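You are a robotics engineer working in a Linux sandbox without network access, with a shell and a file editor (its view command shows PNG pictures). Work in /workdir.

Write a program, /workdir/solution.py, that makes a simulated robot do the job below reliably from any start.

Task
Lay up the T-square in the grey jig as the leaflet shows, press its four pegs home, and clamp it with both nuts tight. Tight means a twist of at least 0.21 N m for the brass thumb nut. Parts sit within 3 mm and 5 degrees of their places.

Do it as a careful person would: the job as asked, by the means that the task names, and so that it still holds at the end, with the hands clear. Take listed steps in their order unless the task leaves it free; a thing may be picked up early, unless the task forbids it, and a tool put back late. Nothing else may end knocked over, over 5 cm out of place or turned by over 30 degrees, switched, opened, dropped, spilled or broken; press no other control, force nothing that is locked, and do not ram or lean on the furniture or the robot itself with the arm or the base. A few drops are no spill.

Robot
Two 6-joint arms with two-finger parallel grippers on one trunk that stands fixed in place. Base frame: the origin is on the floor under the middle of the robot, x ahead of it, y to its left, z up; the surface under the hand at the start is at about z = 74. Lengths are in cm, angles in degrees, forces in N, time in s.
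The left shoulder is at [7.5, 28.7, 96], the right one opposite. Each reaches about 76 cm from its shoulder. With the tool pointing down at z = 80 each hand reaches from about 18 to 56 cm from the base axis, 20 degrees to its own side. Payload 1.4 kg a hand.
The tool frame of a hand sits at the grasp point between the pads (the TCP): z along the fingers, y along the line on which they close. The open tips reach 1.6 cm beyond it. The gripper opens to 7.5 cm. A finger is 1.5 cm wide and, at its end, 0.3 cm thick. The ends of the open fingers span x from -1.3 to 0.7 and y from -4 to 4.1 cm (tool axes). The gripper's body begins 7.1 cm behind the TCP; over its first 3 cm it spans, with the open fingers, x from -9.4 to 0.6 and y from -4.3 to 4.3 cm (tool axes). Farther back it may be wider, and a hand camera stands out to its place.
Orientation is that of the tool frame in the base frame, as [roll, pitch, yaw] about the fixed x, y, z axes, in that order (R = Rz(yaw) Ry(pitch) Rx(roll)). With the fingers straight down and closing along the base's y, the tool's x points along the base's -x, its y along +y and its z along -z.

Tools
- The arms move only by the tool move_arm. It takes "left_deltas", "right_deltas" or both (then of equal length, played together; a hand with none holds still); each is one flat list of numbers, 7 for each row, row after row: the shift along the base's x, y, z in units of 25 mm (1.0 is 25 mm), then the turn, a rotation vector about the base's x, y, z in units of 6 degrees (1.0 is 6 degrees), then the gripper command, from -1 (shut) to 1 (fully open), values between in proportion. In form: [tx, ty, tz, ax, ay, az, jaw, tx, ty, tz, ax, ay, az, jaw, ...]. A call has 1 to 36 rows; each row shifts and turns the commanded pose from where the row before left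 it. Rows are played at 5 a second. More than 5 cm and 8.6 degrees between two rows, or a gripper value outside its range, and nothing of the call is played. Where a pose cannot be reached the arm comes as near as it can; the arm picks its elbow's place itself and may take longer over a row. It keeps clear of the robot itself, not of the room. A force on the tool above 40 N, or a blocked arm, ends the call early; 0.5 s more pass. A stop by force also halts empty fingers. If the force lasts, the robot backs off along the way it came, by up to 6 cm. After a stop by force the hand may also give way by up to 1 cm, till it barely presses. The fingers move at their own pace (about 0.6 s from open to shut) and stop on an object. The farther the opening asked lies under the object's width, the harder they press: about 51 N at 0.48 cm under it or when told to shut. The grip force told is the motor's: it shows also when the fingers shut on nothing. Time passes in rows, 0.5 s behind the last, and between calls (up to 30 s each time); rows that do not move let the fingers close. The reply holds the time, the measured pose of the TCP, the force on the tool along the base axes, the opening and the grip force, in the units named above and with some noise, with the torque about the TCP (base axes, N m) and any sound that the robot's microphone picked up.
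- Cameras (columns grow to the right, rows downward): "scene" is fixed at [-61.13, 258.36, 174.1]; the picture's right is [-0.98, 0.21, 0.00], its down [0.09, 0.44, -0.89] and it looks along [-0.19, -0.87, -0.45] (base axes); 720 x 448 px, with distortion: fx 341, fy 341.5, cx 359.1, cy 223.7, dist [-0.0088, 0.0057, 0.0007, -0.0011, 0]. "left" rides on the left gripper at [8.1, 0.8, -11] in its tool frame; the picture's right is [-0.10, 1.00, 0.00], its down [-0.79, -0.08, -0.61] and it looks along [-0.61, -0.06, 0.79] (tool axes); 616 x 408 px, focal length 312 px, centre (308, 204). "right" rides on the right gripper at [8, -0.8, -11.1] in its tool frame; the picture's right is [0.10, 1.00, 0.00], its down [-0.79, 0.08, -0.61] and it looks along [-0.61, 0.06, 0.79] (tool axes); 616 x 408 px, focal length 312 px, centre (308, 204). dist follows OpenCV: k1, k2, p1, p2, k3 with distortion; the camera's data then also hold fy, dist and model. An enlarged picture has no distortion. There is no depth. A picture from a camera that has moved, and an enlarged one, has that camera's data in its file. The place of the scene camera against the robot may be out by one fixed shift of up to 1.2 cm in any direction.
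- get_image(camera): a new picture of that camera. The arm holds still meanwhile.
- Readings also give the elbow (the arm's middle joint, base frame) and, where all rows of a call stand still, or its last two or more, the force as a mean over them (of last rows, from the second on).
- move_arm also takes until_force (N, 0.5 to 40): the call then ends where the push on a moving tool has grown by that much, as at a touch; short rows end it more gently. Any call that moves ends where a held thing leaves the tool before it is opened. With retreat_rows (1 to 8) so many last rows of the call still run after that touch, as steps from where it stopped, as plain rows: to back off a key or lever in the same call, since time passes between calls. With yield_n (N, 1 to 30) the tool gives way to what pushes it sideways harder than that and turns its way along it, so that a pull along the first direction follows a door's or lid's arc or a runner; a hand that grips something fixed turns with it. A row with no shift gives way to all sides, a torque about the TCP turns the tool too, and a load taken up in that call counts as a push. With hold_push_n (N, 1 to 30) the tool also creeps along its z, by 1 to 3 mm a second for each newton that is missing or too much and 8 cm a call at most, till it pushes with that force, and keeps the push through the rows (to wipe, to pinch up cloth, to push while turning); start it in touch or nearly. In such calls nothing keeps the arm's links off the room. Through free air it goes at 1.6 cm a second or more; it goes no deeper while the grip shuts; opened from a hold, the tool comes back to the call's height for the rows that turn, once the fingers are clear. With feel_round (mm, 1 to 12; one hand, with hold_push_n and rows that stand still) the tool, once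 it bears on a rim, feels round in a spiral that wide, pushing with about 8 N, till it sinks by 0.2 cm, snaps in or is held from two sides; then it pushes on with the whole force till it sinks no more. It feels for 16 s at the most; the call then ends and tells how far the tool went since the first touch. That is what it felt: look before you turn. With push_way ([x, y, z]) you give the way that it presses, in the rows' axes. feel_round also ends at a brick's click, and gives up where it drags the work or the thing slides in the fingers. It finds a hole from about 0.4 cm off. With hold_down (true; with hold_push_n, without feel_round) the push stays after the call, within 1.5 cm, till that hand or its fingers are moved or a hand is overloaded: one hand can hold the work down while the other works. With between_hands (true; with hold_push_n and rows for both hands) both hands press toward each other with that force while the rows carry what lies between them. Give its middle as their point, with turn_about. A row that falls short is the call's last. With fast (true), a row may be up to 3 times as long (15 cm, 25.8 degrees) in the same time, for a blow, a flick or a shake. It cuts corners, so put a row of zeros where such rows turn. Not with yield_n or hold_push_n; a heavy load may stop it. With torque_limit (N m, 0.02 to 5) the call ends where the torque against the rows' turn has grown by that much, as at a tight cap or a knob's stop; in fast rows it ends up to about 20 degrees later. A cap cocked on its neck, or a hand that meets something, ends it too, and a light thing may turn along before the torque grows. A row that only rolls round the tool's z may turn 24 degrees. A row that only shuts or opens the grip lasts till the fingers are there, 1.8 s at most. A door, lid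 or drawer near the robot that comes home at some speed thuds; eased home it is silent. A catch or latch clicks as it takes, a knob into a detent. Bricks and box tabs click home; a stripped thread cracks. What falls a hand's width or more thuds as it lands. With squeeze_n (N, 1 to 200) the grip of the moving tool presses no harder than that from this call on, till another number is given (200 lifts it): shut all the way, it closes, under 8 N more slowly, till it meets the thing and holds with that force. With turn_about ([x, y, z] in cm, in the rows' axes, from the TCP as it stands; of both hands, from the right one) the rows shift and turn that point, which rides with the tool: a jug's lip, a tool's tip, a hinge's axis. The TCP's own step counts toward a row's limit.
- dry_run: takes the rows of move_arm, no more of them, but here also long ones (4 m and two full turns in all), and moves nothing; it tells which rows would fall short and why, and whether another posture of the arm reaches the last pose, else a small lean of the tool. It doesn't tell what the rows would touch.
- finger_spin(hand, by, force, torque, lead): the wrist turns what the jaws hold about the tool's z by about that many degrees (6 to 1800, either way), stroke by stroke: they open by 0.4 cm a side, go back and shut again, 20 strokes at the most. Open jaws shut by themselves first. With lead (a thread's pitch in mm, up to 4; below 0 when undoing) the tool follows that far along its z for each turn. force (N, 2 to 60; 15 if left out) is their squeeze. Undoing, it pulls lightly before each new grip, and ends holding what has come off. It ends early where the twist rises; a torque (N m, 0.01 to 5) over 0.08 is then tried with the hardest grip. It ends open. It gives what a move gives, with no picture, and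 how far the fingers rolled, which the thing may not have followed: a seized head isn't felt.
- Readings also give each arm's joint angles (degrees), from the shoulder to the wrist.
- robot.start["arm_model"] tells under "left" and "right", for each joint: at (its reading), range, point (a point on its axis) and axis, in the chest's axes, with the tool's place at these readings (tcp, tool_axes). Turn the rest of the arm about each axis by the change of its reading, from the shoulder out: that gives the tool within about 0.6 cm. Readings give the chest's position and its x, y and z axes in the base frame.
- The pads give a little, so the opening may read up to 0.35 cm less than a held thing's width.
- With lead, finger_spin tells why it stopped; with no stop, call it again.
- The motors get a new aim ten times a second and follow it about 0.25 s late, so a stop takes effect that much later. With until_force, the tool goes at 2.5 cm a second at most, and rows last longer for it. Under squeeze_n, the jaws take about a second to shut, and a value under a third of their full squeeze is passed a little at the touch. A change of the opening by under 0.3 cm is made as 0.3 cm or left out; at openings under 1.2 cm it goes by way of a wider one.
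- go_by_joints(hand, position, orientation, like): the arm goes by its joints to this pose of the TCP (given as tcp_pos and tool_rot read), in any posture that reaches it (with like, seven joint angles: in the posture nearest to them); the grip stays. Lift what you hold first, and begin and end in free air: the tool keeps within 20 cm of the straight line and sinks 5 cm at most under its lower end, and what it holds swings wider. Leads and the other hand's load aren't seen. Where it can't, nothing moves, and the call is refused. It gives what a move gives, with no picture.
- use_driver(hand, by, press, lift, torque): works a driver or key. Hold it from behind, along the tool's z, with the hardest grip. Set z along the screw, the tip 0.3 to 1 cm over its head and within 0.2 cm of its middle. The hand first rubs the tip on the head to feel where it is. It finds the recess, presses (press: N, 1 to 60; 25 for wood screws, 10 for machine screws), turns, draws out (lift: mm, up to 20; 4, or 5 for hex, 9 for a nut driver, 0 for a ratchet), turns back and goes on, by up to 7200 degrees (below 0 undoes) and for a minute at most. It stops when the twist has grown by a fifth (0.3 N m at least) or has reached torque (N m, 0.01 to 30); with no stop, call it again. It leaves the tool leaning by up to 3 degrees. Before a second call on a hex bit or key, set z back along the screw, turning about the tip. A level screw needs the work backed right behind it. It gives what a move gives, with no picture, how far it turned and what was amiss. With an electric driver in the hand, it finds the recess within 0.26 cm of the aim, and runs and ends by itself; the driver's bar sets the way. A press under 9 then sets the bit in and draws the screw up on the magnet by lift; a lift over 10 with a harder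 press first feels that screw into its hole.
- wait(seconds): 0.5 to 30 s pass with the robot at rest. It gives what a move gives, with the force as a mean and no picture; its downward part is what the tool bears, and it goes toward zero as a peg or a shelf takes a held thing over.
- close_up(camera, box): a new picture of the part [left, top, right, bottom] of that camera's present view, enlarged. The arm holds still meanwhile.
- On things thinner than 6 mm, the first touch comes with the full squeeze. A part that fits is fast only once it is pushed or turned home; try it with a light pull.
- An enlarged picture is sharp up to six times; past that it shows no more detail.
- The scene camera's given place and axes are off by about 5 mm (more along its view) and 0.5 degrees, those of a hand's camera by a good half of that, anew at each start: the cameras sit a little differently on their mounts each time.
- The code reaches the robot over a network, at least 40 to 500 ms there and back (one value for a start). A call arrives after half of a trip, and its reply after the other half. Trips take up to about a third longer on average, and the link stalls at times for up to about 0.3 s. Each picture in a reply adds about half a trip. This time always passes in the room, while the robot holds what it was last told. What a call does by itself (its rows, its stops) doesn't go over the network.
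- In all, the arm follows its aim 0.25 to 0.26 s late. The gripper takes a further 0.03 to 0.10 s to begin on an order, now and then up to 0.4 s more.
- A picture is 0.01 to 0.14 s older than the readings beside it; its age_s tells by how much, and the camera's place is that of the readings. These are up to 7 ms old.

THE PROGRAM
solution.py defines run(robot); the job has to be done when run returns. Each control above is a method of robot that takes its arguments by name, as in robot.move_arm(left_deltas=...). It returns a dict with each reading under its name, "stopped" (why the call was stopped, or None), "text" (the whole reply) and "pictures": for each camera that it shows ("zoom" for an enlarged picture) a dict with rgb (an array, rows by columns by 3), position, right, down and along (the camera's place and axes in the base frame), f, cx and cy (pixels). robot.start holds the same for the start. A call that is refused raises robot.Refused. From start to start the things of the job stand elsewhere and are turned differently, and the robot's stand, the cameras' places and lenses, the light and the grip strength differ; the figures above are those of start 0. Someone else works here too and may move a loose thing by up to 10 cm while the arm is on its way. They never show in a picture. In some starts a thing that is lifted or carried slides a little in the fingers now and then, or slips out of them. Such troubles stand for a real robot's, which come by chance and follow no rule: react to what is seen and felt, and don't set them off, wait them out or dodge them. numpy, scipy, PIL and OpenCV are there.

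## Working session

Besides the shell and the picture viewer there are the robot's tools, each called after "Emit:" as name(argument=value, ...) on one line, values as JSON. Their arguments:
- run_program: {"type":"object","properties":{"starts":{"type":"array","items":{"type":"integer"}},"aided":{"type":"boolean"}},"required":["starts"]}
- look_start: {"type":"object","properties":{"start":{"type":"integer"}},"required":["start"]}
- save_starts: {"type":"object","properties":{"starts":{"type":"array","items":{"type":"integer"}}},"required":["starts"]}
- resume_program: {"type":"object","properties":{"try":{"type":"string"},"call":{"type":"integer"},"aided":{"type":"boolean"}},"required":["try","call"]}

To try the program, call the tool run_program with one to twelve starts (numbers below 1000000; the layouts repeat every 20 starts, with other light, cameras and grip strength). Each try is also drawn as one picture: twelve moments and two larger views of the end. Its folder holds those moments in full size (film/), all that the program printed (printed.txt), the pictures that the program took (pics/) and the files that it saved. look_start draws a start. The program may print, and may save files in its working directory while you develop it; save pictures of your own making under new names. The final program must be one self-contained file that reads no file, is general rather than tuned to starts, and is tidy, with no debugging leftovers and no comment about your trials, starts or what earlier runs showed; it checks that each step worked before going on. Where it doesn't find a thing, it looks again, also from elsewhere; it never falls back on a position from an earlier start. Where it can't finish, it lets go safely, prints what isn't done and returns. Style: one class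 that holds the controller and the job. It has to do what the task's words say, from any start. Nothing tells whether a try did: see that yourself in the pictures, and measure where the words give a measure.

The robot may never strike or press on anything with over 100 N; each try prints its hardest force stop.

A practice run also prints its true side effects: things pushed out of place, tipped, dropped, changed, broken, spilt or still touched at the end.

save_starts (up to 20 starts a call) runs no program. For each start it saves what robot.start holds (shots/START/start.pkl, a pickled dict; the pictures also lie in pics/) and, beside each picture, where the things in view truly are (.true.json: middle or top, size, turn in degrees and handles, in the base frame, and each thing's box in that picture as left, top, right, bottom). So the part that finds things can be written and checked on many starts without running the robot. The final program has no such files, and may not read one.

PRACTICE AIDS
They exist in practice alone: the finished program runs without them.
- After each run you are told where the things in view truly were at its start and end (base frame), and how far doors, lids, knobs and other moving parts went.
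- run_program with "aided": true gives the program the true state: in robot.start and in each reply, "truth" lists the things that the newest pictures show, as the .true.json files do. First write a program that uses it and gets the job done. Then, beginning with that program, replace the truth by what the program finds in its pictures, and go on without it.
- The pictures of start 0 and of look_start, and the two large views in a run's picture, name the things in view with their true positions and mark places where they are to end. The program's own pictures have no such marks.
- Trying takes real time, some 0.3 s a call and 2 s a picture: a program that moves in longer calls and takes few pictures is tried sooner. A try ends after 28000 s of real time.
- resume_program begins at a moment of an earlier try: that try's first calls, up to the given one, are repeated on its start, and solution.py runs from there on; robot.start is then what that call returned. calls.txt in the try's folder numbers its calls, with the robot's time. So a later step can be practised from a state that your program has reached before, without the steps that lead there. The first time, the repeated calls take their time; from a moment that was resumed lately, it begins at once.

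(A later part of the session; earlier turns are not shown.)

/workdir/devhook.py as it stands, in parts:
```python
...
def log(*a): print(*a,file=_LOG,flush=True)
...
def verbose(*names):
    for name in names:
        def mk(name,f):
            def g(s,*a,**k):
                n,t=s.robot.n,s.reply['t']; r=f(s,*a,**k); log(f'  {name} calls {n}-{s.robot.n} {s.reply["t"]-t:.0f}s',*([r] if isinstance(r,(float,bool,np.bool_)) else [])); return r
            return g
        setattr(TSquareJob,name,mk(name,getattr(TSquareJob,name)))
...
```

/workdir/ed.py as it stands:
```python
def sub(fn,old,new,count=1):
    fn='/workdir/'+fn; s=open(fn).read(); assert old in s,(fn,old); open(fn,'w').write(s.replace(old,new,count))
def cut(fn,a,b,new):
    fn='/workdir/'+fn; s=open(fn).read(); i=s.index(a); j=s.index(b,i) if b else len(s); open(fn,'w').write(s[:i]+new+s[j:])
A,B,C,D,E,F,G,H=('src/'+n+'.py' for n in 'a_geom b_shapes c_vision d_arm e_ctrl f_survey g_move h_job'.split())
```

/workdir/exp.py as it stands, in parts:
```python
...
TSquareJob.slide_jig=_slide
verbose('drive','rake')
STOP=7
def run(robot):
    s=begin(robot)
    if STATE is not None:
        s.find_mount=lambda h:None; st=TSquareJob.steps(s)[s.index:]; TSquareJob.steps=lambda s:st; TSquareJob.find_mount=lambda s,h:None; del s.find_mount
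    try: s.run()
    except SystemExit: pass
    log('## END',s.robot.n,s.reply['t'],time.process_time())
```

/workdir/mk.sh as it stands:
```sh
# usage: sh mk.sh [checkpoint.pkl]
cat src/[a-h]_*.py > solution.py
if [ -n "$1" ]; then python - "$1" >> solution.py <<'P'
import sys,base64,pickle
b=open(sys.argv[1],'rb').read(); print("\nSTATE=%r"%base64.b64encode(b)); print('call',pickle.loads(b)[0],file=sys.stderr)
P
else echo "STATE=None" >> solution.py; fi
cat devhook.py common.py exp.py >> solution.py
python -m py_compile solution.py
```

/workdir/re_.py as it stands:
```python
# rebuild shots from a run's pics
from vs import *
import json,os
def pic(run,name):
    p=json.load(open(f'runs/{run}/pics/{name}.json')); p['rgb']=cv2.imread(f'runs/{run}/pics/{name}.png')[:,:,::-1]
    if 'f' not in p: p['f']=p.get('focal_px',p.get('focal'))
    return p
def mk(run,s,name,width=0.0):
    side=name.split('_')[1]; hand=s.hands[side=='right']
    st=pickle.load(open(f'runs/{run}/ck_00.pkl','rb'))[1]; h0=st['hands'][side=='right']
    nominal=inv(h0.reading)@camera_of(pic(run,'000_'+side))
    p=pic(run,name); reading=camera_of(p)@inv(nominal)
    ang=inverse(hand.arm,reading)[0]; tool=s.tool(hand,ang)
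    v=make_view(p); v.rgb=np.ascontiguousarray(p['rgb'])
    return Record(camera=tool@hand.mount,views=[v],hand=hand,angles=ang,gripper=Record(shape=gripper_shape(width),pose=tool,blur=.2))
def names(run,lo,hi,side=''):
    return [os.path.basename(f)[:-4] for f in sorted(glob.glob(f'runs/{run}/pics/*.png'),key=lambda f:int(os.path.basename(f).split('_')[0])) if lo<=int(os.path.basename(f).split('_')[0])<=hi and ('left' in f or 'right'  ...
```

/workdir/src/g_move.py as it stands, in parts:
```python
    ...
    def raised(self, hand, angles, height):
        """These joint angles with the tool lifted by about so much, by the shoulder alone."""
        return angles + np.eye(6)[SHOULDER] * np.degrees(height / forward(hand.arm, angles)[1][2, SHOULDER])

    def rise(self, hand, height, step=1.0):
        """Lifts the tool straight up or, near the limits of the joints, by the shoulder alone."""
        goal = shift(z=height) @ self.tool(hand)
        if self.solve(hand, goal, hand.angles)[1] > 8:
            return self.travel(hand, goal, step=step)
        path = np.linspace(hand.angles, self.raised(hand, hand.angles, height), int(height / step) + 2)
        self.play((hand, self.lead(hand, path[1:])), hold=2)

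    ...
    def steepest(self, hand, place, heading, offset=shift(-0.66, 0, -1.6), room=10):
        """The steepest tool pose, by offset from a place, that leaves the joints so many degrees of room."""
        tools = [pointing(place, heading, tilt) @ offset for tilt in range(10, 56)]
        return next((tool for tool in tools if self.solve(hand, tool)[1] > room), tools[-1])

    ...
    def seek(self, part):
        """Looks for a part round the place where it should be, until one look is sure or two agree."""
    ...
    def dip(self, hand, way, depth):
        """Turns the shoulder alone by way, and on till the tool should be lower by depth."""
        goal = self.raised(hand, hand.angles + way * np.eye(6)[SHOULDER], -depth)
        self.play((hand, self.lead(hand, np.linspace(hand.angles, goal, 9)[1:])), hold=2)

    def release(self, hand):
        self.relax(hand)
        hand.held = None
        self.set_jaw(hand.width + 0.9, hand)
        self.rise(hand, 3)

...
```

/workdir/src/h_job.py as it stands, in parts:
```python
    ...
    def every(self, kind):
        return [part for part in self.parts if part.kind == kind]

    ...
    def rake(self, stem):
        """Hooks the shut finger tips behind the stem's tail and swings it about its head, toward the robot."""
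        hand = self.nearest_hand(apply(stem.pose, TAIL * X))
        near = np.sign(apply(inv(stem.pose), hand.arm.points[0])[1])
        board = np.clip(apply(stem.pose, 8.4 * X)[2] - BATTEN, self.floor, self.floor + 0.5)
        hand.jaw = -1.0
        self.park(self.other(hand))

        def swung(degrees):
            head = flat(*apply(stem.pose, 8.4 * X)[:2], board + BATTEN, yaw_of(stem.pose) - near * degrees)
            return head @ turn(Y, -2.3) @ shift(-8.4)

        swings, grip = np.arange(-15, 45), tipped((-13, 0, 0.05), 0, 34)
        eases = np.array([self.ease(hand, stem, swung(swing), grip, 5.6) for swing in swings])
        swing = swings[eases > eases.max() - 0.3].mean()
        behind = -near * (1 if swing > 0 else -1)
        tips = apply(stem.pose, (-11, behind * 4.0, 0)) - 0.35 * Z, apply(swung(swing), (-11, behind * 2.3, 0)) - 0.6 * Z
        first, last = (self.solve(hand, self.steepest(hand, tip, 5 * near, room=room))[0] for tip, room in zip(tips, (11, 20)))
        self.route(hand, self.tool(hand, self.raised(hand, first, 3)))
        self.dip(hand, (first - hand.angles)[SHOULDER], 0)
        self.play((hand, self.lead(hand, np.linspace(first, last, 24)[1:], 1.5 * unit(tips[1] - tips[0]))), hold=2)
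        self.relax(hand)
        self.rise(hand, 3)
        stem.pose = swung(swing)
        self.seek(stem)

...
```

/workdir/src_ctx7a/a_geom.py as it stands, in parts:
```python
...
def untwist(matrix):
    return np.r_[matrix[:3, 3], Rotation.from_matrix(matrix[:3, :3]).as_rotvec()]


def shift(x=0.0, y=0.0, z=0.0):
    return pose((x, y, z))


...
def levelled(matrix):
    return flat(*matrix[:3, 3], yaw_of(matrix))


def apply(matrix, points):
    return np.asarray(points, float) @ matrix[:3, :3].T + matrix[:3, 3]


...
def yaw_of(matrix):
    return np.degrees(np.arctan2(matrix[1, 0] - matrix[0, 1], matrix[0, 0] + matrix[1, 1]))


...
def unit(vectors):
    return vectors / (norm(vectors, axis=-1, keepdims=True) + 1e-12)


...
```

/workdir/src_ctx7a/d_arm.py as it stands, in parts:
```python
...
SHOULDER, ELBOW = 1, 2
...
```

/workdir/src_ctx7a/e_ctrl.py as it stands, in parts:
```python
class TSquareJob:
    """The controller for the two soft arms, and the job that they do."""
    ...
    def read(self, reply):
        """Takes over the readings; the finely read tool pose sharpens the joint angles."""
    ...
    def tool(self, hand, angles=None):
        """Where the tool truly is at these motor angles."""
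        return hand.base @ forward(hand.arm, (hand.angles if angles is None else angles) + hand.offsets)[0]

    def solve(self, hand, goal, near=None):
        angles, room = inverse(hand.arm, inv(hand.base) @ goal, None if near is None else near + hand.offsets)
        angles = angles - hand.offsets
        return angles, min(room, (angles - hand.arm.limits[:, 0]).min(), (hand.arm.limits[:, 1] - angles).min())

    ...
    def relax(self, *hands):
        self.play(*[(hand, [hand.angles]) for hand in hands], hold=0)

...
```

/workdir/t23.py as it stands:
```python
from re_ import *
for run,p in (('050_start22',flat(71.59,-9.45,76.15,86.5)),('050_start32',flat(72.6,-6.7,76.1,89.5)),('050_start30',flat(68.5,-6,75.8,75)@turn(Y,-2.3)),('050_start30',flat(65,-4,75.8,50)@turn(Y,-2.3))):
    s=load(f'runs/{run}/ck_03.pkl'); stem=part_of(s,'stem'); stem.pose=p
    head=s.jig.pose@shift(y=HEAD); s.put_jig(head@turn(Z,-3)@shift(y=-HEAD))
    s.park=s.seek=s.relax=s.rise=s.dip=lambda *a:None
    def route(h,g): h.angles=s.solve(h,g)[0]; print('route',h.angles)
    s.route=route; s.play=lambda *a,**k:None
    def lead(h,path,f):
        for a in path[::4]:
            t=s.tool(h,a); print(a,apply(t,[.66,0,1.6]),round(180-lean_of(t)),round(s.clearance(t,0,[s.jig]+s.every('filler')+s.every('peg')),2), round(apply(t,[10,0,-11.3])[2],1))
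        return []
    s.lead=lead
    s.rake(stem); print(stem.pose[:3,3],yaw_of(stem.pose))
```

```bash
cd /workdir; cat > e3.py <<'P'
from ed import *
cut(H,"        behind = -near * (1 if swing > 0 else -1)","        self.relax(hand)\n        self.rise(hand, 3)\n        stem.pose",'''        if swing > 0:
            tips = [apply(stem.pose, (-11, -near * behind, -0.35)) for behind in (4.0, 3.8, 3.6, 3.4)]
            end, push = apply(swung(swing), (-11, -near * 2.3, -0.6)), 0 * Z
        else:   # too near for a hook: the tips drag it back by its top
            tips, end, push = [apply(stem.pose, (-12, 0, 0.5))], apply(swung(swing), (-12, 0, 0.5)), -7 * Z
        starts = [self.solve(hand, self.steepest(hand, tip, 8 * near)) for tip in tips]
        first = next((angles for angles, room in starts if room > 7), starts[-1][0])
        last = self.solve(hand, self.steepest(hand, end, 8 * near, room=20))[0]
        self.route(hand, self.tool(hand, self.raised(hand, first, 3)))
        self.dip(hand, (first - hand.angles)[SHOULDER], 0)
        self.play((hand, self.lead(hand, np.linspace(first, last, 24)[1:], 1.5 * unit(end - tips[0]) + push)), hold=2)
''')
s=open('exp_full.py').read()
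s=s.replace("verbose('drive','rake')","""verbose('drive','rake')
_sl=TSquareJob.see_lying
def _lying(s,shot,p,roughs):
    global log
    keep=log; log=lambda *a:None
    try: r=_sl(s,shot,p,roughs)
    finally: log=keep
    log('   lying',shot.n,p.kind,round(float(r[0]),2),r[1][:3,3],round(yaw_of(r[1]),1),untwist(inv(levelled(r[1]))@r[1])[3:5]*57.3); return r
TSquareJob.see_lying=_lying
_rk=TSquareJob.rake
def _rake(s,stem):
    pl=s.play
    def play(*p,**k):
        pl(*p,**k); h=p[0][0]
        if s.tool(h)[2,3]<81: log('    play',s.robot.n,apply(s.tool(h),[.66,0,1.6]),h.angles,h.force)
    s.play=play
    try: _rk(s,stem)
    finally: del s.play
TSquareJob.rake=_rake""")
open('exp_full.py','w').write(s)
open('exp.py','w').write(s.replace('STOP=99','STOP=3').replace("    log('## END'","""    rnd=np.random.default_rng(s.robot.n)
    for kind in ('red cheek','bar','filler','nut'):
        p=s.every(kind)[int(rnd.integers(len(s.every(kind))))]; was=p.pose; a=rnd.uniform(0,6.28)
        p.pose=shift(-abs(8*np.cos(a)),8*np.sin(a))@p.pose; log('  TEST',kind,was[:3,3],round(yaw_of(was)))
        try: s.seek(p)
        except RuntimeError as e: log('  FAILED',e)
        p.pose=was
    log('## END'"""))
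P
python e3.py; python t23.py | grep -A2 route; sh mk.sh
```

```text
route [ 9.83 79.74 29.65 16.43 88.68  7.04]
[ 9.97 81.94 29.99 17.45 88.75  7.16] [ 74.51 -20.57  75.68] 49 1.38 77.1
[10.53 80.48 31.47 21.44 89.03  7.64] [ 72.85 -20.18  75.27] 45 0.97 77.8
--
route [11.45 83.22 26.64 15.3  94.02  4.45]
[11.59 85.29 27.13 16.39 94.06  4.6 ] [ 75.9  -17.63  75.62] 54 1.32 75.7
[12.14 83.33 29.17 20.66 94.21  5.2 ] [ 74.19 -17.25  75.19] 50 0.89 76.4
--
route [12.67 76.43 30.79 28.94 94.44  4.48]
[12.79 78.89 31.14 29.33 94.47  4.6 ] [ 69.27 -17.55  74.98] 38 0.68 79.5
[13.26 77.81 32.7  30.78 94.59  5.08] [ 68.26 -17.22  74.88] 36 0.58 79.9
--
route [19.34 72.29 29.98 57.57 94.73 11.59]
[19.21 75.33 30.34 57.07 94.74 11.46] [ 57.43 -13.29  75.81] 14 1.51 86.0
[18.72 74.64 31.85 55.02 94.77 10.93] [ 58.01 -13.65  75.79] 16 1.49 85.7
```

Emit:
run_program(starts=[20,21,22,23,24,25,26,27,28,29,30,32])

```text
start 20: the program ran to its end; ended at 263 s after 180 calls; force stops 0; side effects: ts jig was pushed out of place; picture: runs/051_start20/film.png
truly, at the start (base frame, cm): dark head cheek middle [54.5, 24.0, 76.3], turned -90.0 degrees; long stem middle [70.9, -6.5, 76.0], turned -90.0 degrees; red head cheek middle [54.5, 32.0, 76.1], turned -90.0 degrees; clamping bar middle [57.5, 16.2, 76.4], turned -90.0 degrees; filler block middle [67.5, -29.0, 76.0], turned -90.0 degrees; filler block middle [67.5, -37.0, 76.0], turned -90.0 degrees; brass thumb nut middle [49.5, -29.0, 75.6], turned -90.0 degrees; brass thumb nut middle [49.5, -37.0, 75.6], turned -90.0 degrees; birch peg middle [58.0, -32.0, 76.3], turned -90.0 degrees; birch peg middle [58.0, -36.5, 76.3], turned -90.0 degrees; birch peg middle [58.0, -41.0, 76.3], turned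 -90.0 degrees; squaring jig middle [54.3, -6.5, 78.4], turned -90.0 degrees; square board middle [58.5, -5.0, 74.9], turned -90.0 degrees
truly, at the end (base frame, cm): dark head cheek middle [47.6, 4.6, 78.0], turned -99.0 degrees; long stem middle [45.3, -9.3, 78.7], turned -99.0 degrees; red head cheek middle [54.5, 32.0, 76.1], turned -90.0 degrees; clamping bar middle [57.5, 16.2, 76.4], turned -90.0 degrees; filler block middle [67.5, -29.0, 76.0], turned -90.0 degrees; filler block middle [67.5, -37.0, 76.0], turned -90.0 degrees; brass thumb nut middle [49.5, -29.0, 75.6], turned -90.0 degrees; brass thumb nut middle [49.5, -37.0, 75.6], turned -90.0 degrees; birch peg middle [58.0, -32.0, 76.3], turned -90.0 degrees; birch peg middle [58.0, -36.5, 76.3], turned -90.0 degrees; birch peg middle [58.0, -41.0, 76.3], turned -90.0 degrees; squaring jig middle [45.8, -6.7, 78.4], turned -99.0 degrees; square board middle [58.5, -5.0, 74.9], turned -90.0 degrees

start 21: the program ran to its end; ended at 393 s after 208 calls; force stops 0; side effects: ts jig was pushed out of place; picture: runs/051_start21/film.png
truly, at the start (base frame, cm): dark head cheek middle [54.5, 24.0, 76.3], turned -90.0 degrees; long stem middle [70.9, -6.5, 76.0], turned -90.0 degrees; red head cheek middle [54.5, 32.0, 76.1], turned -90.0 degrees; clamping bar middle [57.5, 16.2, 76.4], turned -90.0 degrees; filler block middle [67.5, -29.0, 76.0], turned -90.0 degrees; filler block middle [67.5, -37.0, 76.0], turned -90.0 degrees; brass thumb nut middle [49.5, -29.0, 75.6], turned -90.0 degrees; brass thumb nut middle [49.5, -37.0, 75.6], turned -90.0 degrees; birch peg middle [58.0, -32.0, 76.3], turned -90.0 degrees; birch peg middle [58.0, -36.5, 76.3], turned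 -90.0 degrees; birch peg middle [58.0, -41.0, 76.3], turned -90.0 degrees; squaring jig middle [54.3, -6.5, 78.4], turned -90.0 degrees
truly, at the end (base frame, cm): dark head cheek middle [47.7, 4.9, 78.0], turned -99.0 degrees; long stem middle [45.4, -9.1, 78.7], turned -99.0 degrees; red head cheek middle [54.5, 32.0, 76.1], turned -90.0 degrees; clamping bar middle [57.5, 16.2, 76.4], turned -90.0 degrees; filler block middle [67.5, -29.0, 76.0], turned -90.0 degrees; filler block middle [67.5, -37.0, 76.0], turned -90.0 degrees; brass thumb nut middle [49.5, -29.0, 75.6], turned -90.0 degrees; brass thumb nut middle [49.5, -37.0, 75.6], turned -90.0 degrees; birch peg middle [58.0, -27.5, 76.3], turned -90.0 degrees; birch peg middle [58.0, -32.0, 76.3], turned -90.0 degrees; birch peg middle [58.0, -36.5, 76.3], turned -90.0 degrees; birch peg middle [58.0, -41.0, 76.3], turned -90.0 degrees; squaring jig middle [45.9, -6.5, 78.4], turned -99.0 degrees; square board middle [58.5, -5.0, 74.9], turned -90.0 degrees
While trying to lay the dark cheek: a move ended early: stopped in row 6 (left hand): the held thing left the tool; the commanded pose is now the measured one.

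start 22: the program ran to its end; ended at 286 s after 182 calls; force stops 0; side effects: ts jig was pushed out of place; picture: runs/051_start22/film.png
truly, at the start (base frame, cm): dark head cheek middle [54.5, 24.0, 76.3], turned -90.0 degrees; long stem middle [70.9, -6.5, 76.0], turned -90.0 degrees; red head cheek middle [54.5, 32.0, 76.1], turned -90.0 degrees; clamping bar middle [57.5, 16.2, 76.4], turned -90.0 degrees; filler block middle [67.5, -29.0, 76.0], turned -90.0 degrees; filler block middle [67.5, -37.0, 76.0], turned -90.0 degrees; brass thumb nut middle [49.5, -29.0, 75.6], turned -90.0 degrees; brass thumb nut middle [49.5, -37.0, 75.6], turned -90.0 degrees; birch peg middle [58.0, -27.5, 76.3], turned -90.0 degrees; birch peg middle [58.0, -32.0, 76.3], turned -90.0 degrees; birch peg middle [58.0, -36.5, 76.3], turned -90.0 degrees; birch peg middle [58.0, -41.0, 76.3], turned -90.0 degrees; squaring jig middle [54.3, -6.5, 78.4], turned -90.0 degrees; square board middle [58.5, -5.0, 74.9], turned -90.0 degrees
truly, at the end (base frame, cm): dark head cheek middle [47.7, 4.4, 78.0], turned -99.0 degrees; long stem middle [45.4, -9.6, 78.7], turned -99.0 degrees; red head cheek middle [54.5, 32.0, 76.1], turned -90.0 degrees; clamping bar middle [57.5, 16.2, 76.4], turned -90.0 degrees; filler block middle [67.5, -29.0, 76.0], turned -90.0 degrees; filler block middle [67.5, -37.0, 76.0], turned -90.0 degrees; brass thumb nut middle [49.5, -29.0, 75.6], turned -90.0 degrees; brass thumb nut middle [49.5, -37.0, 75.6], turned -90.0 degrees; birch peg middle [58.0, -27.5, 76.3], turned -90.0 degrees; birch peg middle [58.0, -41.0, 76.3], turned -90.0 degrees; squaring jig middle [45.9, -6.9, 78.4], turned -99.0 degrees; square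 board middle [58.5, -5.0, 74.9], turned -90.0 degrees

start 23: the program ran to its end; ended at 252 s after 154 calls; force stops 0; side effects: ts jig was pushed out of place; picture: runs/051_start23/film.png
truly, at the start (base frame, cm): dark head cheek middle [54.5, 24.0, 76.3], turned -90.0 degrees; long stem middle [70.9, -6.5, 76.0], turned -90.0 degrees; red head cheek middle [54.5, 32.0, 76.1], turned -90.0 degrees; clamping bar middle [57.5, 16.2, 76.4], turned -90.0 degrees; filler block middle [67.5, -29.0, 76.0], turned -90.0 degrees; filler block middle [67.5, -37.0, 76.0], turned -90.0 degrees; brass thumb nut middle [49.5, -29.0, 75.6], turned -90.0 degrees; brass thumb nut middle [49.5, -37.0, 75.6], turned -90.0 degrees; birch peg middle [58.0, -32.0, 76.3], turned -90.0 degrees; birch peg middle [58.0, -36.5, 76.3], turned -90.0 degrees; birch peg middle [58.0, -41.0, 76.3], turned -90.0 degrees; squaring jig middle [54.3, -6.5, 78.4], turned -90.0 degrees; square board middle [58.5, -5.0, 74.9], turned -90.0 degrees
truly, at the end (base frame, cm): dark head cheek middle [47.6, 4.7, 78.0], turned -99.0 degrees; long stem middle [45.3, -9.2, 78.7], turned -100.0 degrees; red head cheek middle [54.5, 32.0, 76.1], turned -90.0 degrees; clamping bar middle [57.5, 16.2, 76.4], turned -90.0 degrees; filler block middle [67.5, -29.0, 76.0], turned -90.0 degrees; filler block middle [67.5, -37.0, 76.0], turned -90.0 degrees; brass thumb nut middle [49.5, -29.0, 75.6], turned -90.0 degrees; brass thumb nut middle [49.5, -37.0, 75.6], turned -90.0 degrees; birch peg middle [58.0, -27.5, 76.3], turned -90.0 degrees; birch peg middle [58.0, -32.0, 76.3], turned -90.0 degrees; birch peg middle [58.0, -36.5, 76.3], turned -90.0 degrees; birch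 peg middle [58.0, -41.0, 76.3], turned -90.0 degrees; squaring jig middle [45.8, -6.6, 78.4], turned -99.0 degrees

start 24: the program ran to its end; ended at 271 s after 158 calls; force stops 0; side effects: ts jig was pushed out of place; picture: runs/051_start24/film.png
truly, at the start (base frame, cm): dark head cheek middle [54.5, 24.0, 76.3], turned -90.0 degrees; long stem middle [70.9, -6.5, 76.0], turned -90.0 degrees; red head cheek middle [54.5, 32.0, 76.1], turned -90.0 degrees; clamping bar middle [57.5, 16.2, 76.4], turned -90.0 degrees; filler block middle [67.5, -29.0, 76.0], turned -90.0 degrees; filler block middle [67.5, -37.0, 76.0], turned -90.0 degrees; brass thumb nut middle [49.5, -29.0, 75.6], turned -90.0 degrees; brass thumb nut middle [49.5, -37.0, 75.6], turned -90.0 degrees; birch peg middle [58.0, -27.5, 76.3], turned -90.0 degrees; birch peg middle [58.0, -32.0, 76.3], turned -90.0 degrees; birch peg middle [58.0, -36.5, 76.3], turned -90.0 degrees; birch peg middle [58.0, -41.0, 76.3], turned -90.0 degrees; squaring jig middle [54.3, -6.5, 78.4], turned -90.0 degrees; square board middle [58.5, -5.0, 74.9], turned -90.0 degrees
truly, at the end (base frame, cm): dark head cheek middle [47.6, 4.7, 78.0], turned -99.0 degrees; long stem middle [45.4, -9.4, 78.7], turned -99.0 degrees; red head cheek middle [54.5, 32.0, 76.1], turned -90.0 degrees; clamping bar middle [57.5, 16.2, 76.4], turned -90.0 degrees; filler block middle [67.5, -29.0, 76.0], turned -90.0 degrees; filler block middle [67.5, -37.0, 76.0], turned -90.0 degrees; brass thumb nut middle [49.5, -29.0, 75.6], turned -90.0 degrees; brass thumb nut middle [49.5, -37.0, 75.6], turned -90.0 degrees; birch peg middle [58.0, -27.5, 76.3], turned -90.0 degrees; birch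 peg middle [58.0, -32.0, 76.3], turned -90.0 degrees; birch peg middle [58.0, -36.5, 76.3], turned -90.0 degrees; squaring jig middle [45.9, -6.7, 78.4], turned -99.0 degrees; square board middle [58.5, -5.0, 74.9], turned -90.0 degrees

start 25: the program ran to its end; ended at 240 s after 162 calls; force stops 0; side effects: ts jig was pushed out of place; picture: runs/051_start25/film.png
truly, at the start (base frame, cm): dark head cheek middle [54.5, 24.0, 76.3], turned -90.0 degrees; long stem middle [70.9, -6.5, 76.0], turned -90.0 degrees; red head cheek middle [54.5, 32.0, 76.1], turned -90.0 degrees; clamping bar middle [57.5, 16.2, 76.4], turned -90.0 degrees; filler block middle [67.5, -29.0, 76.0], turned -90.0 degrees; filler block middle [67.5, -37.0, 76.0], turned -90.0 degrees; brass thumb nut middle [49.5, -29.0, 75.6], turned -90.0 degrees; brass thumb nut middle [49.5, -37.0, 75.6], turned -90.0 degrees; birch peg middle [58.0, -27.5, 76.3], turned -90.0 degrees; birch peg middle [58.0, -32.0, 76.3], turned -90.0 degrees; birch peg middle [58.0, -36.5, 76.3], turned -90.0 degrees; birch peg middle [58.0, -41.0, 76.3], turned -90.0 degrees; squaring jig middle [54.3, -6.5, 78.4], turned -90.0 degrees; square board middle [58.5, -5.0, 74.9], turned -90.0 degrees
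truly, at the end (base frame, cm): dark head cheek middle [47.9, 4.4, 78.0], turned -99.0 degrees; long stem middle [45.6, -9.5, 78.7], turned -100.0 degrees; red head cheek middle [54.5, 32.0, 76.1], turned -90.0 degrees; clamping bar middle [57.5, 16.2, 76.4], turned -90.0 degrees; filler block middle [67.5, -29.0, 76.0], turned -90.0 degrees; filler block middle [67.5, -37.0, 76.0], turned -90.0 degrees; brass thumb nut middle [49.5, -29.0, 75.6], turned -90.0 degrees; brass thumb nut middle [49.5, -37.0, 75.6], turned -90.0 degrees; birch peg middle [58.0, -27.5, 76.3], turned -90.0 degrees; birch peg middle [58.0, -32.0, 76.3], turned -90.0 degrees; birch peg middle [58.0, -36.5, 76.3], turned -90.0 degrees; squaring jig middle [46.1, -6.9, 78.4], turned -99.0 degrees; square board middle [58.5, -5.0, 74.9], turned -90.0 degrees

start 26: the program ran to its end; ended at 268 s after 182 calls; force stops 0; side effects: ts jig was pushed out of place; picture: runs/051_start26/film.png
truly, at the start (base frame, cm): dark head cheek middle [54.5, 24.0, 76.3], turned -90.0 degrees; long stem middle [70.9, -6.5, 76.0], turned -90.0 degrees; red head cheek middle [54.5, 32.0, 76.1], turned -90.0 degrees; clamping bar middle [57.5, 16.2, 76.4], turned -90.0 degrees; filler block middle [67.5, -29.0, 76.0], turned -90.0 degrees; filler block middle [67.5, -37.0, 76.0], turned -90.0 degrees; brass thumb nut middle [49.5, -29.0, 75.6], turned -90.0 degrees; brass thumb nut middle [49.5, -37.0, 75.6], turned -90.0 degrees; birch peg middle [58.0, -27.5, 76.3], turned -90.0 degrees; birch peg middle [58.0, -32.0, 76.3], turned -90.0 degrees; birch peg middle [58.0, -36.5, 76.3], turned -90.0 degrees; birch peg middle [58.0, -41.0, 76.3], turned -90.0 degrees; squaring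 jig middle [54.3, -6.5, 78.4], turned -90.0 degrees; square board middle [58.5, -5.0, 74.9], turned -90.0 degrees
truly, at the end (base frame, cm): dark head cheek middle [48.0, 4.5, 78.0], turned -99.0 degrees; long stem middle [45.7, -9.3, 78.7], turned -99.0 degrees; red head cheek middle [54.5, 32.0, 76.1], turned -90.0 degrees; clamping bar middle [57.5, 16.2, 76.4], turned -90.0 degrees; filler block middle [67.5, -29.0, 76.0], turned -90.0 degrees; filler block middle [67.5, -37.0, 76.0], turned -90.0 degrees; brass thumb nut middle [49.5, -29.0, 75.6], turned -90.0 degrees; brass thumb nut middle [49.5, -37.0, 75.6], turned -90.0 degrees; birch peg middle [58.0, -27.5, 76.3], turned -90.0 degrees; birch peg middle [58.0, -41.0, 76.3], turned -90.0 degrees; squaring jig middle [46.2, -6.8, 78.4], turned -99.0 degrees; square board middle [58.5, -5.0, 74.9], turned -90.0 degrees

start 27: the program ran to its end; ended at 480 s after 237 calls; force stops 0; side effects: ts jig was pushed out of place; picture: runs/051_start27/film.png
truly, at the start (base frame, cm): dark head cheek middle [54.5, 24.0, 76.3], turned -90.0 degrees; long stem middle [70.9, -6.5, 76.0], turned -90.0 degrees; red head cheek middle [54.5, 32.0, 76.1], turned -90.0 degrees; clamping bar middle [57.5, 16.2, 76.4], turned -90.0 degrees; filler block middle [67.5, -29.0, 76.0], turned -90.0 degrees; filler block middle [67.5, -37.0, 76.0], turned -90.0 degrees; brass thumb nut middle [49.5, -29.0, 75.6], turned -90.0 degrees; brass thumb nut middle [49.5, -37.0, 75.6], turned -90.0 degrees; birch peg middle [58.0, -27.5, 76.3], turned -90.0 degrees; birch peg middle [58.0, -32.0, 76.3], turned -90.0 degrees; birch peg middle [58.0, -36.5, 76.3], turned -90.0 degrees; birch peg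 middle [58.0, -41.0, 76.3], turned -90.0 degrees; squaring jig middle [54.3, -6.5, 78.4], turned -90.0 degrees; square board middle [58.5, -5.0, 74.9], turned -90.0 degrees
truly, at the end (base frame, cm): dark head cheek middle [47.4, 4.5, 78.0], turned -99.0 degrees; long stem middle [45.3, -8.8, 78.7], turned -99.0 degrees; red head cheek middle [54.5, 32.0, 76.1], turned -90.0 degrees; clamping bar middle [57.5, 16.2, 76.4], turned -90.0 degrees; filler block middle [67.5, -29.0, 76.0], turned -90.0 degrees; filler block middle [67.5, -37.0, 76.0], turned -90.0 degrees; brass thumb nut middle [49.5, -29.0, 75.6], turned -90.0 degrees; brass thumb nut middle [49.5, -37.0, 75.6], turned -90.0 degrees; birch peg middle [58.0, -27.5, 76.3], turned -90.0 degrees; birch peg middle [58.0, -32.0, 76.3], turned -90.0 degrees; birch peg middle [58.0, -36.5, 76.3], turned -90.0 degrees; squaring jig middle [45.7, -6.9, 78.4], turned -99.0 degrees; square board middle [58.5, -5.0, 74.9], turned -90.0 degrees
While trying to lay the stem: the stem is not in its place.
While trying to lay the stem: the stem was not found.
While trying to lay the stem: the stem was not found.
While trying to lay the stem: the stem was not found.
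While trying to lay the stem: the stem was not found.

start 28: the program ran to its end; ended at 294 s after 183 calls; force stops 0; side effects: ts jig was pushed out of place; picture: runs/051_start28/film.png
truly, at the start (base frame, cm): dark head cheek middle [54.5, 24.0, 76.3], turned -90.0 degrees; long stem middle [70.9, -6.5, 76.0], turned -90.0 degrees; red head cheek middle [54.5, 32.0, 76.1], turned -90.0 degrees; clamping bar middle [57.5, 16.2, 76.4], turned -90.0 degrees; filler block middle [67.5, -29.0, 76.0], turned -90.0 degrees; filler block middle [67.5, -37.0, 76.0], turned -90.0 degrees; brass thumb nut middle [49.5, -29.0, 75.6], turned -90.0 degrees; brass thumb nut middle [49.5, -37.0, 75.6], turned -90.0 degrees; birch peg middle [58.0, -32.0, 76.3], turned -90.0 degrees; birch peg middle [58.0, -36.5, 76.3], turned -90.0 degrees; birch peg middle [58.0, -41.0, 76.3], turned -90.0 degrees; squaring jig middle [54.3, -6.5, 78.4], turned -90.0 degrees; square board middle [58.5, -5.0, 74.9], turned -90.0 degrees
truly, at the end (base frame, cm): dark head cheek middle [47.8, 4.6, 78.0], turned -99.0 degrees; long stem middle [45.5, -9.3, 78.7], turned -100.0 degrees; red head cheek middle [54.5, 32.0, 76.1], turned -90.0 degrees; clamping bar middle [57.5, 16.2, 76.4], turned -90.0 degrees; filler block middle [67.5, -29.0, 76.0], turned -90.0 degrees; filler block middle [67.5, -37.0, 76.0], turned -90.0 degrees; brass thumb nut middle [49.5, -29.0, 75.6], turned -90.0 degrees; brass thumb nut middle [49.5, -37.0, 75.6], turned -90.0 degrees; birch peg middle [58.0, -27.5, 76.3], turned -90.0 degrees; birch peg middle [58.0, -32.0, 76.3], turned -90.0 degrees; birch peg middle [58.0, -36.5, 76.3], turned -90.0 degrees; birch peg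 middle [58.0, -41.0, 76.3], turned -90.0 degrees; squaring jig middle [46.0, -6.8, 78.4], turned -99.0 degrees; square board middle [58.5, -5.0, 74.9], turned -90.0 degrees

start 29: the program ran to its end; ended at 324 s after 170 calls; force stops 0; side effects: ts jig was pushed out of place; picture: runs/051_start29/film.png
truly, at the start (base frame, cm): dark head cheek middle [54.5, 24.0, 76.3], turned -90.0 degrees; long stem middle [70.9, -6.5, 76.0], turned -90.0 degrees; red head cheek middle [54.5, 32.0, 76.1], turned -90.0 degrees; clamping bar middle [57.5, 16.2, 76.4], turned -90.0 degrees; filler block middle [67.5, -29.0, 76.0], turned -90.0 degrees; filler block middle [67.5, -37.0, 76.0], turned -90.0 degrees; brass thumb nut middle [49.5, -29.0, 75.6], turned -90.0 degrees; brass thumb nut middle [49.5, -37.0, 75.6], turned -90.0 degrees; birch peg middle [58.0, -32.0, 76.3], turned -90.0 degrees; birch peg middle [58.0, -36.5, 76.3], turned -90.0 degrees; birch peg middle [58.0, -41.0, 76.3], turned -90.0 degrees; squaring jig middle [54.3, -6.5, 78.4], turned -90.0 degrees; square board middle [58.5, -5.0, 74.9], turned -90.0 degrees
truly, at the end (base frame, cm): dark head cheek middle [47.7, 4.6, 78.0], turned -99.0 degrees; long stem middle [45.4, -9.3, 78.7], turned -99.0 degrees; red head cheek middle [54.5, 32.0, 76.1], turned -90.0 degrees; clamping bar middle [57.5, 16.2, 76.4], turned -90.0 degrees; filler block middle [67.5, -29.0, 76.0], turned -90.0 degrees; filler block middle [67.5, -37.0, 76.0], turned -90.0 degrees; brass thumb nut middle [49.5, -29.0, 75.6], turned -90.0 degrees; brass thumb nut middle [49.5, -37.0, 75.6], turned -90.0 degrees; birch peg middle [57.9, -27.5, 76.3], turned -90.0 degrees; birch peg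 middle [57.9, -32.0, 76.3], turned -90.0 degrees; birch peg middle [57.9, -36.5, 76.3], turned -90.0 degrees; birch peg middle [57.9, -41.0, 76.3], turned -90.0 degrees; squaring jig middle [45.9, -6.7, 78.4], turned -99.0 degrees; square board middle [58.5, -5.0, 74.9], turned -90.0 degrees

start 30: the program ran to its end; ended at 279 s after 189 calls; force stops 0; side effects: ts jig was pushed out of place; picture: runs/051_start30/film.png
truly, at the start (base frame, cm): dark head cheek middle [54.5, 24.0, 76.3], turned -90.0 degrees; long stem middle [70.9, -6.5, 76.0], turned -90.0 degrees; red head cheek middle [54.5, 32.0, 76.1], turned -90.0 degrees; clamping bar middle [57.5, 16.2, 76.4], turned -90.0 degrees; filler block middle [67.5, -29.0, 76.0], turned -90.0 degrees; filler block middle [67.5, -37.0, 76.0], turned -90.0 degrees; brass thumb nut middle [49.5, -29.0, 75.6], turned -90.0 degrees; brass thumb nut middle [49.5, -37.0, 75.6], turned -90.0 degrees; birch peg middle [58.0, -27.5, 76.3], turned -90.0 degrees; birch peg middle [58.0, -32.0, 76.3], turned -90.0 degrees; birch peg middle [58.0, -36.5, 76.3], turned -90.0 degrees; birch peg middle [58.0, -41.0, 76.3], turned -90.0 degrees; squaring jig middle [54.3, -6.5, 78.4], turned -90.0 degrees; square board middle [58.5, -5.0, 74.9], turned -90.0 degrees
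truly, at the end (base frame, cm): dark head cheek middle [47.7, 4.7, 78.0], turned -99.0 degrees; long stem middle [45.2, -10.5, 78.7], turned -99.0 degrees; red head cheek middle [54.5, 32.0, 76.1], turned -90.0 degrees; clamping bar middle [57.5, 16.2, 76.4], turned -90.0 degrees; filler block middle [67.5, -29.0, 76.0], turned -90.0 degrees; filler block middle [67.5, -37.0, 76.0], turned -90.0 degrees; brass thumb nut middle [49.5, -29.0, 75.6], turned -90.0 degrees; brass thumb nut middle [49.5, -37.0, 75.6], turned -90.0 degrees; birch peg middle [58.0, -27.5, 76.3], turned -90.0 degrees; birch peg middle [58.0, -32.0, 76.3], turned -90.0 degrees; birch peg middle [58.0, -36.5, 76.3], turned -90.0 degrees; birch peg middle [58.0, -41.0, 76.3], turned -90.0 degrees; squaring jig middle [45.8, -6.7, 78.4], turned -99.0 degrees; square board middle [58.5, -5.0, 74.9], turned -90.0 degrees

start 32: the program ran to its end; ended at 269 s after 170 calls; force stops 0; side effects: ts jig was pushed out of place; picture: runs/051_start32/film.png
truly, at the start (base frame, cm): dark head cheek middle [54.5, 24.0, 76.3], turned -90.0 degrees; long stem middle [70.9, -6.5, 76.0], turned -90.0 degrees; red head cheek middle [54.5, 32.0, 76.1], turned -90.0 degrees; clamping bar middle [57.5, 16.2, 76.4], turned -90.0 degrees; filler block middle [67.5, -29.0, 76.0], turned -90.0 degrees; filler block middle [67.5, -37.0, 76.0], turned -90.0 degrees; brass thumb nut middle [49.5, -29.0, 75.6], turned -90.0 degrees; brass thumb nut middle [49.5, -37.0, 75.6], turned -90.0 degrees; birch peg middle [58.0, -32.0, 76.3], turned -90.0 degrees; birch peg middle [58.0, -36.5, 76.3], turned -90.0 degrees; birch peg middle [58.0, -41.0, 76.3], turned -90.0 degrees; squaring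 jig middle [54.3, -6.5, 78.4], turned -90.0 degrees; square board middle [58.5, -5.0, 74.9], turned -90.0 degrees
truly, at the end (base frame, cm): dark head cheek middle [47.3, 4.8, 78.0], turned -99.0 degrees; long stem middle [45.1, -9.2, 78.7], turned -99.0 degrees; red head cheek middle [54.5, 32.0, 76.1], turned -90.0 degrees; clamping bar middle [57.5, 16.2, 76.4], turned -90.0 degrees; filler block middle [67.5, -29.0, 76.0], turned -90.0 degrees; filler block middle [67.5, -37.0, 76.0], turned -90.0 degrees; brass thumb nut middle [49.5, -29.0, 75.6], turned -90.0 degrees; brass thumb nut middle [49.5, -37.0, 75.6], turned -90.0 degrees; birch peg middle [58.0, -27.5, 76.3], turned -90.0 degrees; birch peg middle [58.0, -32.0, 76.3], turned -90.0 degrees; birch peg middle [58.0, -36.5, 76.3], turned -90.0 degrees; birch peg middle [58.0, -41.0, 76.3], turned -90.0 degrees; squaring jig middle [45.6, -6.6, 78.4], turned -99.0 degrees; square board middle [58.5, -5.0, 74.9], turned -90.0 degrees
```

```bash
cd /workdir; for d in runs/051_start*; do echo == $d; awk '/## STEP 3 /,/TEST/' $d/log.txt | grep -E "seek|grip|MISHAP|IN stem|stop\]|reach" | uniq | cut -c1-150 | head -12; done
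```

```text
== runs/051_start20
  seek stem [70.35 -6.75 75.8 ] 89.0 -> [70.73 -6.68 75.92] 90.0 0.8
  grip stem -8.12 right [-13.     0.     0.05] 38 at [70.73 -6.68 75.92] 90
  seek stem [66.92 -5.76 75.67] 63.0 -> [68.6  -5.43 75.81] 59.7 2.8
  grip stem 0.93 right [-13.     0.     0.05] 34 at [68.6  -5.43 75.81] 60
  IN stem [-0.04 -2.57  3.55] 90.11 [-0.07  9.43  3.55]
== runs/051_start21
  seek stem [70.5  -7.05 75.8 ] 89.0 -> [70.81 -7.01 75.77] 89.8 0.4
  grip stem -7.25 right [-13.     0.     0.05] 38 at [70.81 -7.01 75.77] 90
  seek stem [67.07 -6.11 75.46] 63.3 -> [68.5  -5.86 75.62] 61.3 3.0
  grip stem 0.92 right [-13.     0.     0.05] 38 at [68.5  -5.86 75.62] 61
  IN stem [-0.09 -2.66  3.55] 90.36 [-0.16  9.34  3.55]
== runs/051_start22
  seek stem [70.95 -9.75 75.8 ] 87.0 -> [71.35 -9.55 75.86] 87.9 0.5
  grip stem -6.13 right [-13.     0.     0.05] 38 at [71.35 -9.55 75.86] 88
  seek stem [67.58 -8.49 75.6 ] 60.9 -> [69.46 -8.5  75.54] 56.4 3.3
  grip stem 0.93 right [-13.     0.     0.05] 34 at [69.46 -8.5  75.54] 56
  IN stem [-0.05 -2.66  3.55] 90.15 [-0.09  9.34  3.55]
== runs/051_start23
  seek stem [71.1  -7.35 75.8 ] 89.0 -> [71.34 -7.32 75.93] 89.4 0.8
  grip stem -8.52 right [-13.     0.     0.05] 38 at [71.34 -7.32 75.93] 89
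  seek stem [67.48 -6.33 75.66] 61.9 -> [68.8  -6.26 75.6 ] 58.8 2.9
  grip stem 0.93 right [-13.     0.     0.05] 34 at [68.8  -6.26 75.6 ] 59
  IN stem [-0.03 -2.57  3.55] 89.95 [-0.02  9.43  3.55]
== runs/051_start24
  seek stem [70.5  -8.25 75.8 ] 88.0 -> [70.99 -8.13 76.02] 88.2 0.7
  grip stem -7.72 right [-13.     0.     0.05] 38 at [70.99 -8.13 76.02] 88
  seek stem [67.28 -7.12 75.7 ] 61.7 -> [68.81 -6.89 75.64] 58.2 3.0
  grip stem 0.93 right [-13.     0.     0.05] 34 at [68.81 -6.89 75.64] 58
  IN stem [-0.04 -2.62  3.55] 90.06 [-0.05  9.38  3.55]
== runs/051_start25
  seek stem [70.05 -8.1  75.8 ] 89.0 -> [70.56 -7.94 75.94] 89.2 0.7
  grip stem -6.76 right [-13.     0.     0.05] 38 at [70.56 -7.94 75.94] 89
  seek stem [66.82 -7.01 75.69] 62.7 -> [68.37 -7.   75.74] 59.8 3.4
  grip stem 0.93 right [-13.     0.     0.05] 34 at [68.37 -7.   75.74] 60
  IN stem [-0.   -2.55  3.55] 89.85 [0.03 9.45 3.55]
== runs/051_start26
  seek stem [69.15 -8.1  75.8 ] 88.0 -> [70.06 -7.94 76.09] 89.0 0.9
  grip stem -5.02 right [-13.     0.     0.05] 38 at [70.06 -7.94 76.09] 89
  seek stem [66.33 -6.99 75.86] 62.5 -> [68.55 -8.11 75.92] 63.1 2.9
  grip stem 0.92 right [-13.     0.     0.05] 38 at [68.55 -8.11 75.92] 63
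  IN stem [-0.09 -2.51  3.55] 90.41 [-0.18  9.49  3.55]
== runs/051_start27
  seek stem [71.1  -9.15 75.8 ] 88.0 -> [71.49 -9.03 76.02] 88.0 0.7
  grip stem -7.02 right [-13.     0.     0.05] 38 at [71.49 -9.03 76.02] 88
  seek stem [67.72 -7.98 75.76] 61.0 -> [69.06 -8.07 75.74] 57.5 3.1
  grip stem 0.93 right [-13.     0.     0.05] 34 at [69.06 -8.07 75.74] 57
!! MISHAP 168 RuntimeError('the stem is not in its place') ['lay_stem', 'lay']
  seek stem [ 45.45 -10.43  78.45] 78.7 -> [69.79 11.21 78.64] -88.4 34.9
  grip stem -9.0 right [-13.     0.     0.05] 2 at [69.79 11.21 78.64] -88
!! MISHAP 190 RuntimeError('the stem was not found') ['lay_stem', '_rake', 'g', 'rake', '_seek', 'seek']
!! MISHAP 201 RuntimeError('the stem was not found') ['lay_stem', '_seek', 'seek']
!! MISHAP 212 RuntimeError('the stem was not found') ['lay_stem', '_seek', 'seek']
!! MISHAP 223 RuntimeError('the stem was not found') ['lay_stem', '_seek', 'seek']
== runs/051_start28
  seek stem [69.9 -8.1 75.8] 89.0 -> [70.67 -7.68 76.18] 88.8 0.4
  grip stem -6.44 right [-13.     0.     0.05] 38 at [70.67 -7.68 76.18] 89
  seek stem [66.88 -6.68 75.89] 61.8 -> [68.27 -6.61 75.88] 58.3 2.9
  grip stem 0.93 right [-13.     0.     0.05] 34 at [68.27 -6.61 75.88] 58
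  IN stem [-0.02 -2.5   3.55] 89.91 [0.   9.5  3.55]
== runs/051_start29
  seek stem [70.2 -8.7 75.8] 88.0 -> [70.73 -8.58 75.94] 89.3 0.8
  grip stem -7.37 right [-13.     0.     0.05] 38 at [70.73 -8.58 75.94] 89
  seek stem [66.87 -7.58 75.71] 61.8 -> [68.43 -7.17 75.73] 58.7 3.2
  grip stem 0.93 right [-13.     0.     0.05] 34 at [68.43 -7.17 75.73] 59
  IN stem [-0.07 -2.61  3.55] 90.26 [-0.13  9.39  3.55]
== runs/051_start30
  seek stem [69.45 -6.75 75.8 ] 89.0 -> [69.96 -6.63 76.  ] 90.1 0.7
  grip stem -6.02 right [-13.     0.     0.05] 38 at [69.96 -6.63 76.  ] 90
  seek stem [66.15 -5.71 75.74] 63.1 -> [68.16 -6.33 75.84] 63.8 3.0
  grip stem 0.92 right [-13.     0.     0.05] 38 at [68.16 -6.33 75.84] 64
  IN stem [-0.05 -3.05  3.55] 90.11 [-0.07  8.95  3.55]
== runs/051_start32
  seek stem [71.85 -6.9  75.8 ] 89.0 -> [72.5  -6.83 76.09] 89.9 1.0
  grip stem -9.0 left [-13.     0.     0.05] 2 at [72.5  -6.83 76.09] 90
  seek stem [68.31 -5.7  75.84] 59.9 -> [70.18 -6.62 75.38] 53.2 1.4
  grip stem 0.93 right [-13.     0.     0.05] 34 at [70.18 -6.62 75.38] 53
  IN stem [-0.08 -2.55  3.55] 90.29 [-0.14  9.45  3.55]
```

```bash
cd /workdir; for d in runs/051_start2[0-5]; do echo == $d; awk '/TEST/,/END/' $d/log.txt | grep -E "TEST|lying|FAILED" | cut -c1-110 ; done | head -90; grep -c FAILED runs/051*/log.txt
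```

```text
== runs/051_start20
  TEST red cheek [53.7  31.65 75.8 ] 0
   lying 169 red cheek 0.68 [54.01 32.42 75.6 ] 0.2 [0.05 0.27]
  TEST bar [57.  16.2 75.8] 0
   lying 172 bar 0.6 [57.31 15.99 75.16] 0.1 [-0.4  -0.93]
  TEST filler [ 66.9  -29.25  75.8 ] 0
   lying 177 filler 0.53 [ 67.34 -29.36  75.42] -0.5 [-0.11 -0.53]
  TEST nut [ 48.75 -29.25  74.9 ] 0
   lying 180 nut 0.68 [ 48.73 -29.21  74.87] 0.1 [0.01 0.03]
== runs/051_start21
  TEST red cheek [54.15 31.65 75.8 ] 0
   lying 197 red cheek 0.69 [54.31 31.87 75.68] -0.4 [0.02 0.27]
  TEST bar [57.3 15.9 75.8] 179
   lying 200 bar 0.61 [57.36 15.99 75.67] -0.4 [0.02 0.16]
  TEST filler [ 67.05 -29.55  75.8 ] 0
   lying 205 filler 0.51 [ 67.05 -29.42  75.62] -0.2 [0.   0.04]
  TEST nut [ 48.9 -29.4  74.9] 0
   lying 208 nut 0.6 [ 48.73 -29.66  74.92] -0.1 [-0.01  0.07]
== runs/051_start22
  TEST red cheek [55.95 29.4  75.8 ] 177
   lying 171 red cheek 0.72 [56.4  29.71 75.67] 177.3 [ 0.08 -0.2 ]
  TEST bar [58.65 13.8  75.8 ] 178
   lying 174 bar 0.59 [58.68 13.75 75.44] 177.3 [0.32 0.01]
  TEST filler [ 66.6 -32.1  75.8] 176
   lying 179 filler 0.54 [ 66.94 -32.05  75.63] -2.3 [-0.08 -0.11]
  TEST nut [ 48.15 -39.3   74.9 ] 0
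   lying 182 nut 0.6 [ 47.71 -39.55  75.  ] 29.7 [0.03 4.47]
== runs/051_start23
  TEST red cheek [54.6  31.05 75.8 ] 0
   lying 143 red cheek 0.65 [55.35 31.49 75.35] -0.7 [ 0.02 -0.03]
  TEST bar [57.9 15.6 75.8] 179
   lying 146 bar 0.51 [57.87 15.63 75.85] 179.4 [-0.   -0.38]
  TEST filler [ 67.5  -29.85  75.8 ] 0
   lying 151 filler 0.58 [ 67.39 -30.14  75.93] -0.8 [0.01 0.1 ]
  TEST nut [ 49.2  -37.65  74.9 ] 0
   lying 154 nut 0.66 [ 48.49 -37.95  76.19] 0.0 [ -0.04 -25.3 ]
== runs/051_start24
  TEST red cheek [54.75 30.6  75.8 ] 0
   lying 147 red cheek 0.65 [55.4  31.18 75.43] 178.8 [-0.   -0.05]
  TEST bar [57.75 15.   75.8 ] 179
   lying 150 bar 0.55 [57.94 14.91 75.43] 178.6 [0.22 0.2 ]
  TEST filler [ 66.6 -30.6  75.8] 0
   lying 155 filler 0.57 [ 66.53 -31.03  75.94] -1.7 [0.01 0.08]
  TEST nut [ 48.3 -38.1  74.9] 0
   lying 158 nut 0.69 [ 48.26 -38.42  74.95] 0.1 [-0.    0.55]
== runs/051_start25
  TEST red cheek [54.  30.6 75.8] 0
   lying 151 red cheek 0.69 [54.32 30.96 75.62] 178.9 [-0.   -0.15]
  TEST bar [57.15 15.   75.8 ] 179
   lying 154 bar 0.51 [57.19 15.12 75.31] 179.1 [0.14 0.19]
  TEST filler [ 66.15 -38.55  75.8 ] 0
   lying 159 filler 0.51 [ 66.1  -38.94  75.98] -1.0 [-0.1   0.96]
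  TEST nut [ 48.15 -30.3   74.9 ] 0
   lying 162 nut 0.64 [ 47.7  -30.53  75.05] 29.6 [0.01 3.3 ]
runs/051_start20/log.txt:0
runs/051_start21/log.txt:0
runs/051_start22/log.txt:0
runs/051_start23/log.txt:0
runs/051_start24/log.txt:0
runs/051_start25/log.txt:0
runs/051_start26/log.txt:0
runs/051_start27/log.txt:0
runs/051_start28/log.txt:0
runs/051_start29/log.txt:0
runs/051_start30/log.txt:0
runs/051_start32/log.txt:0
```

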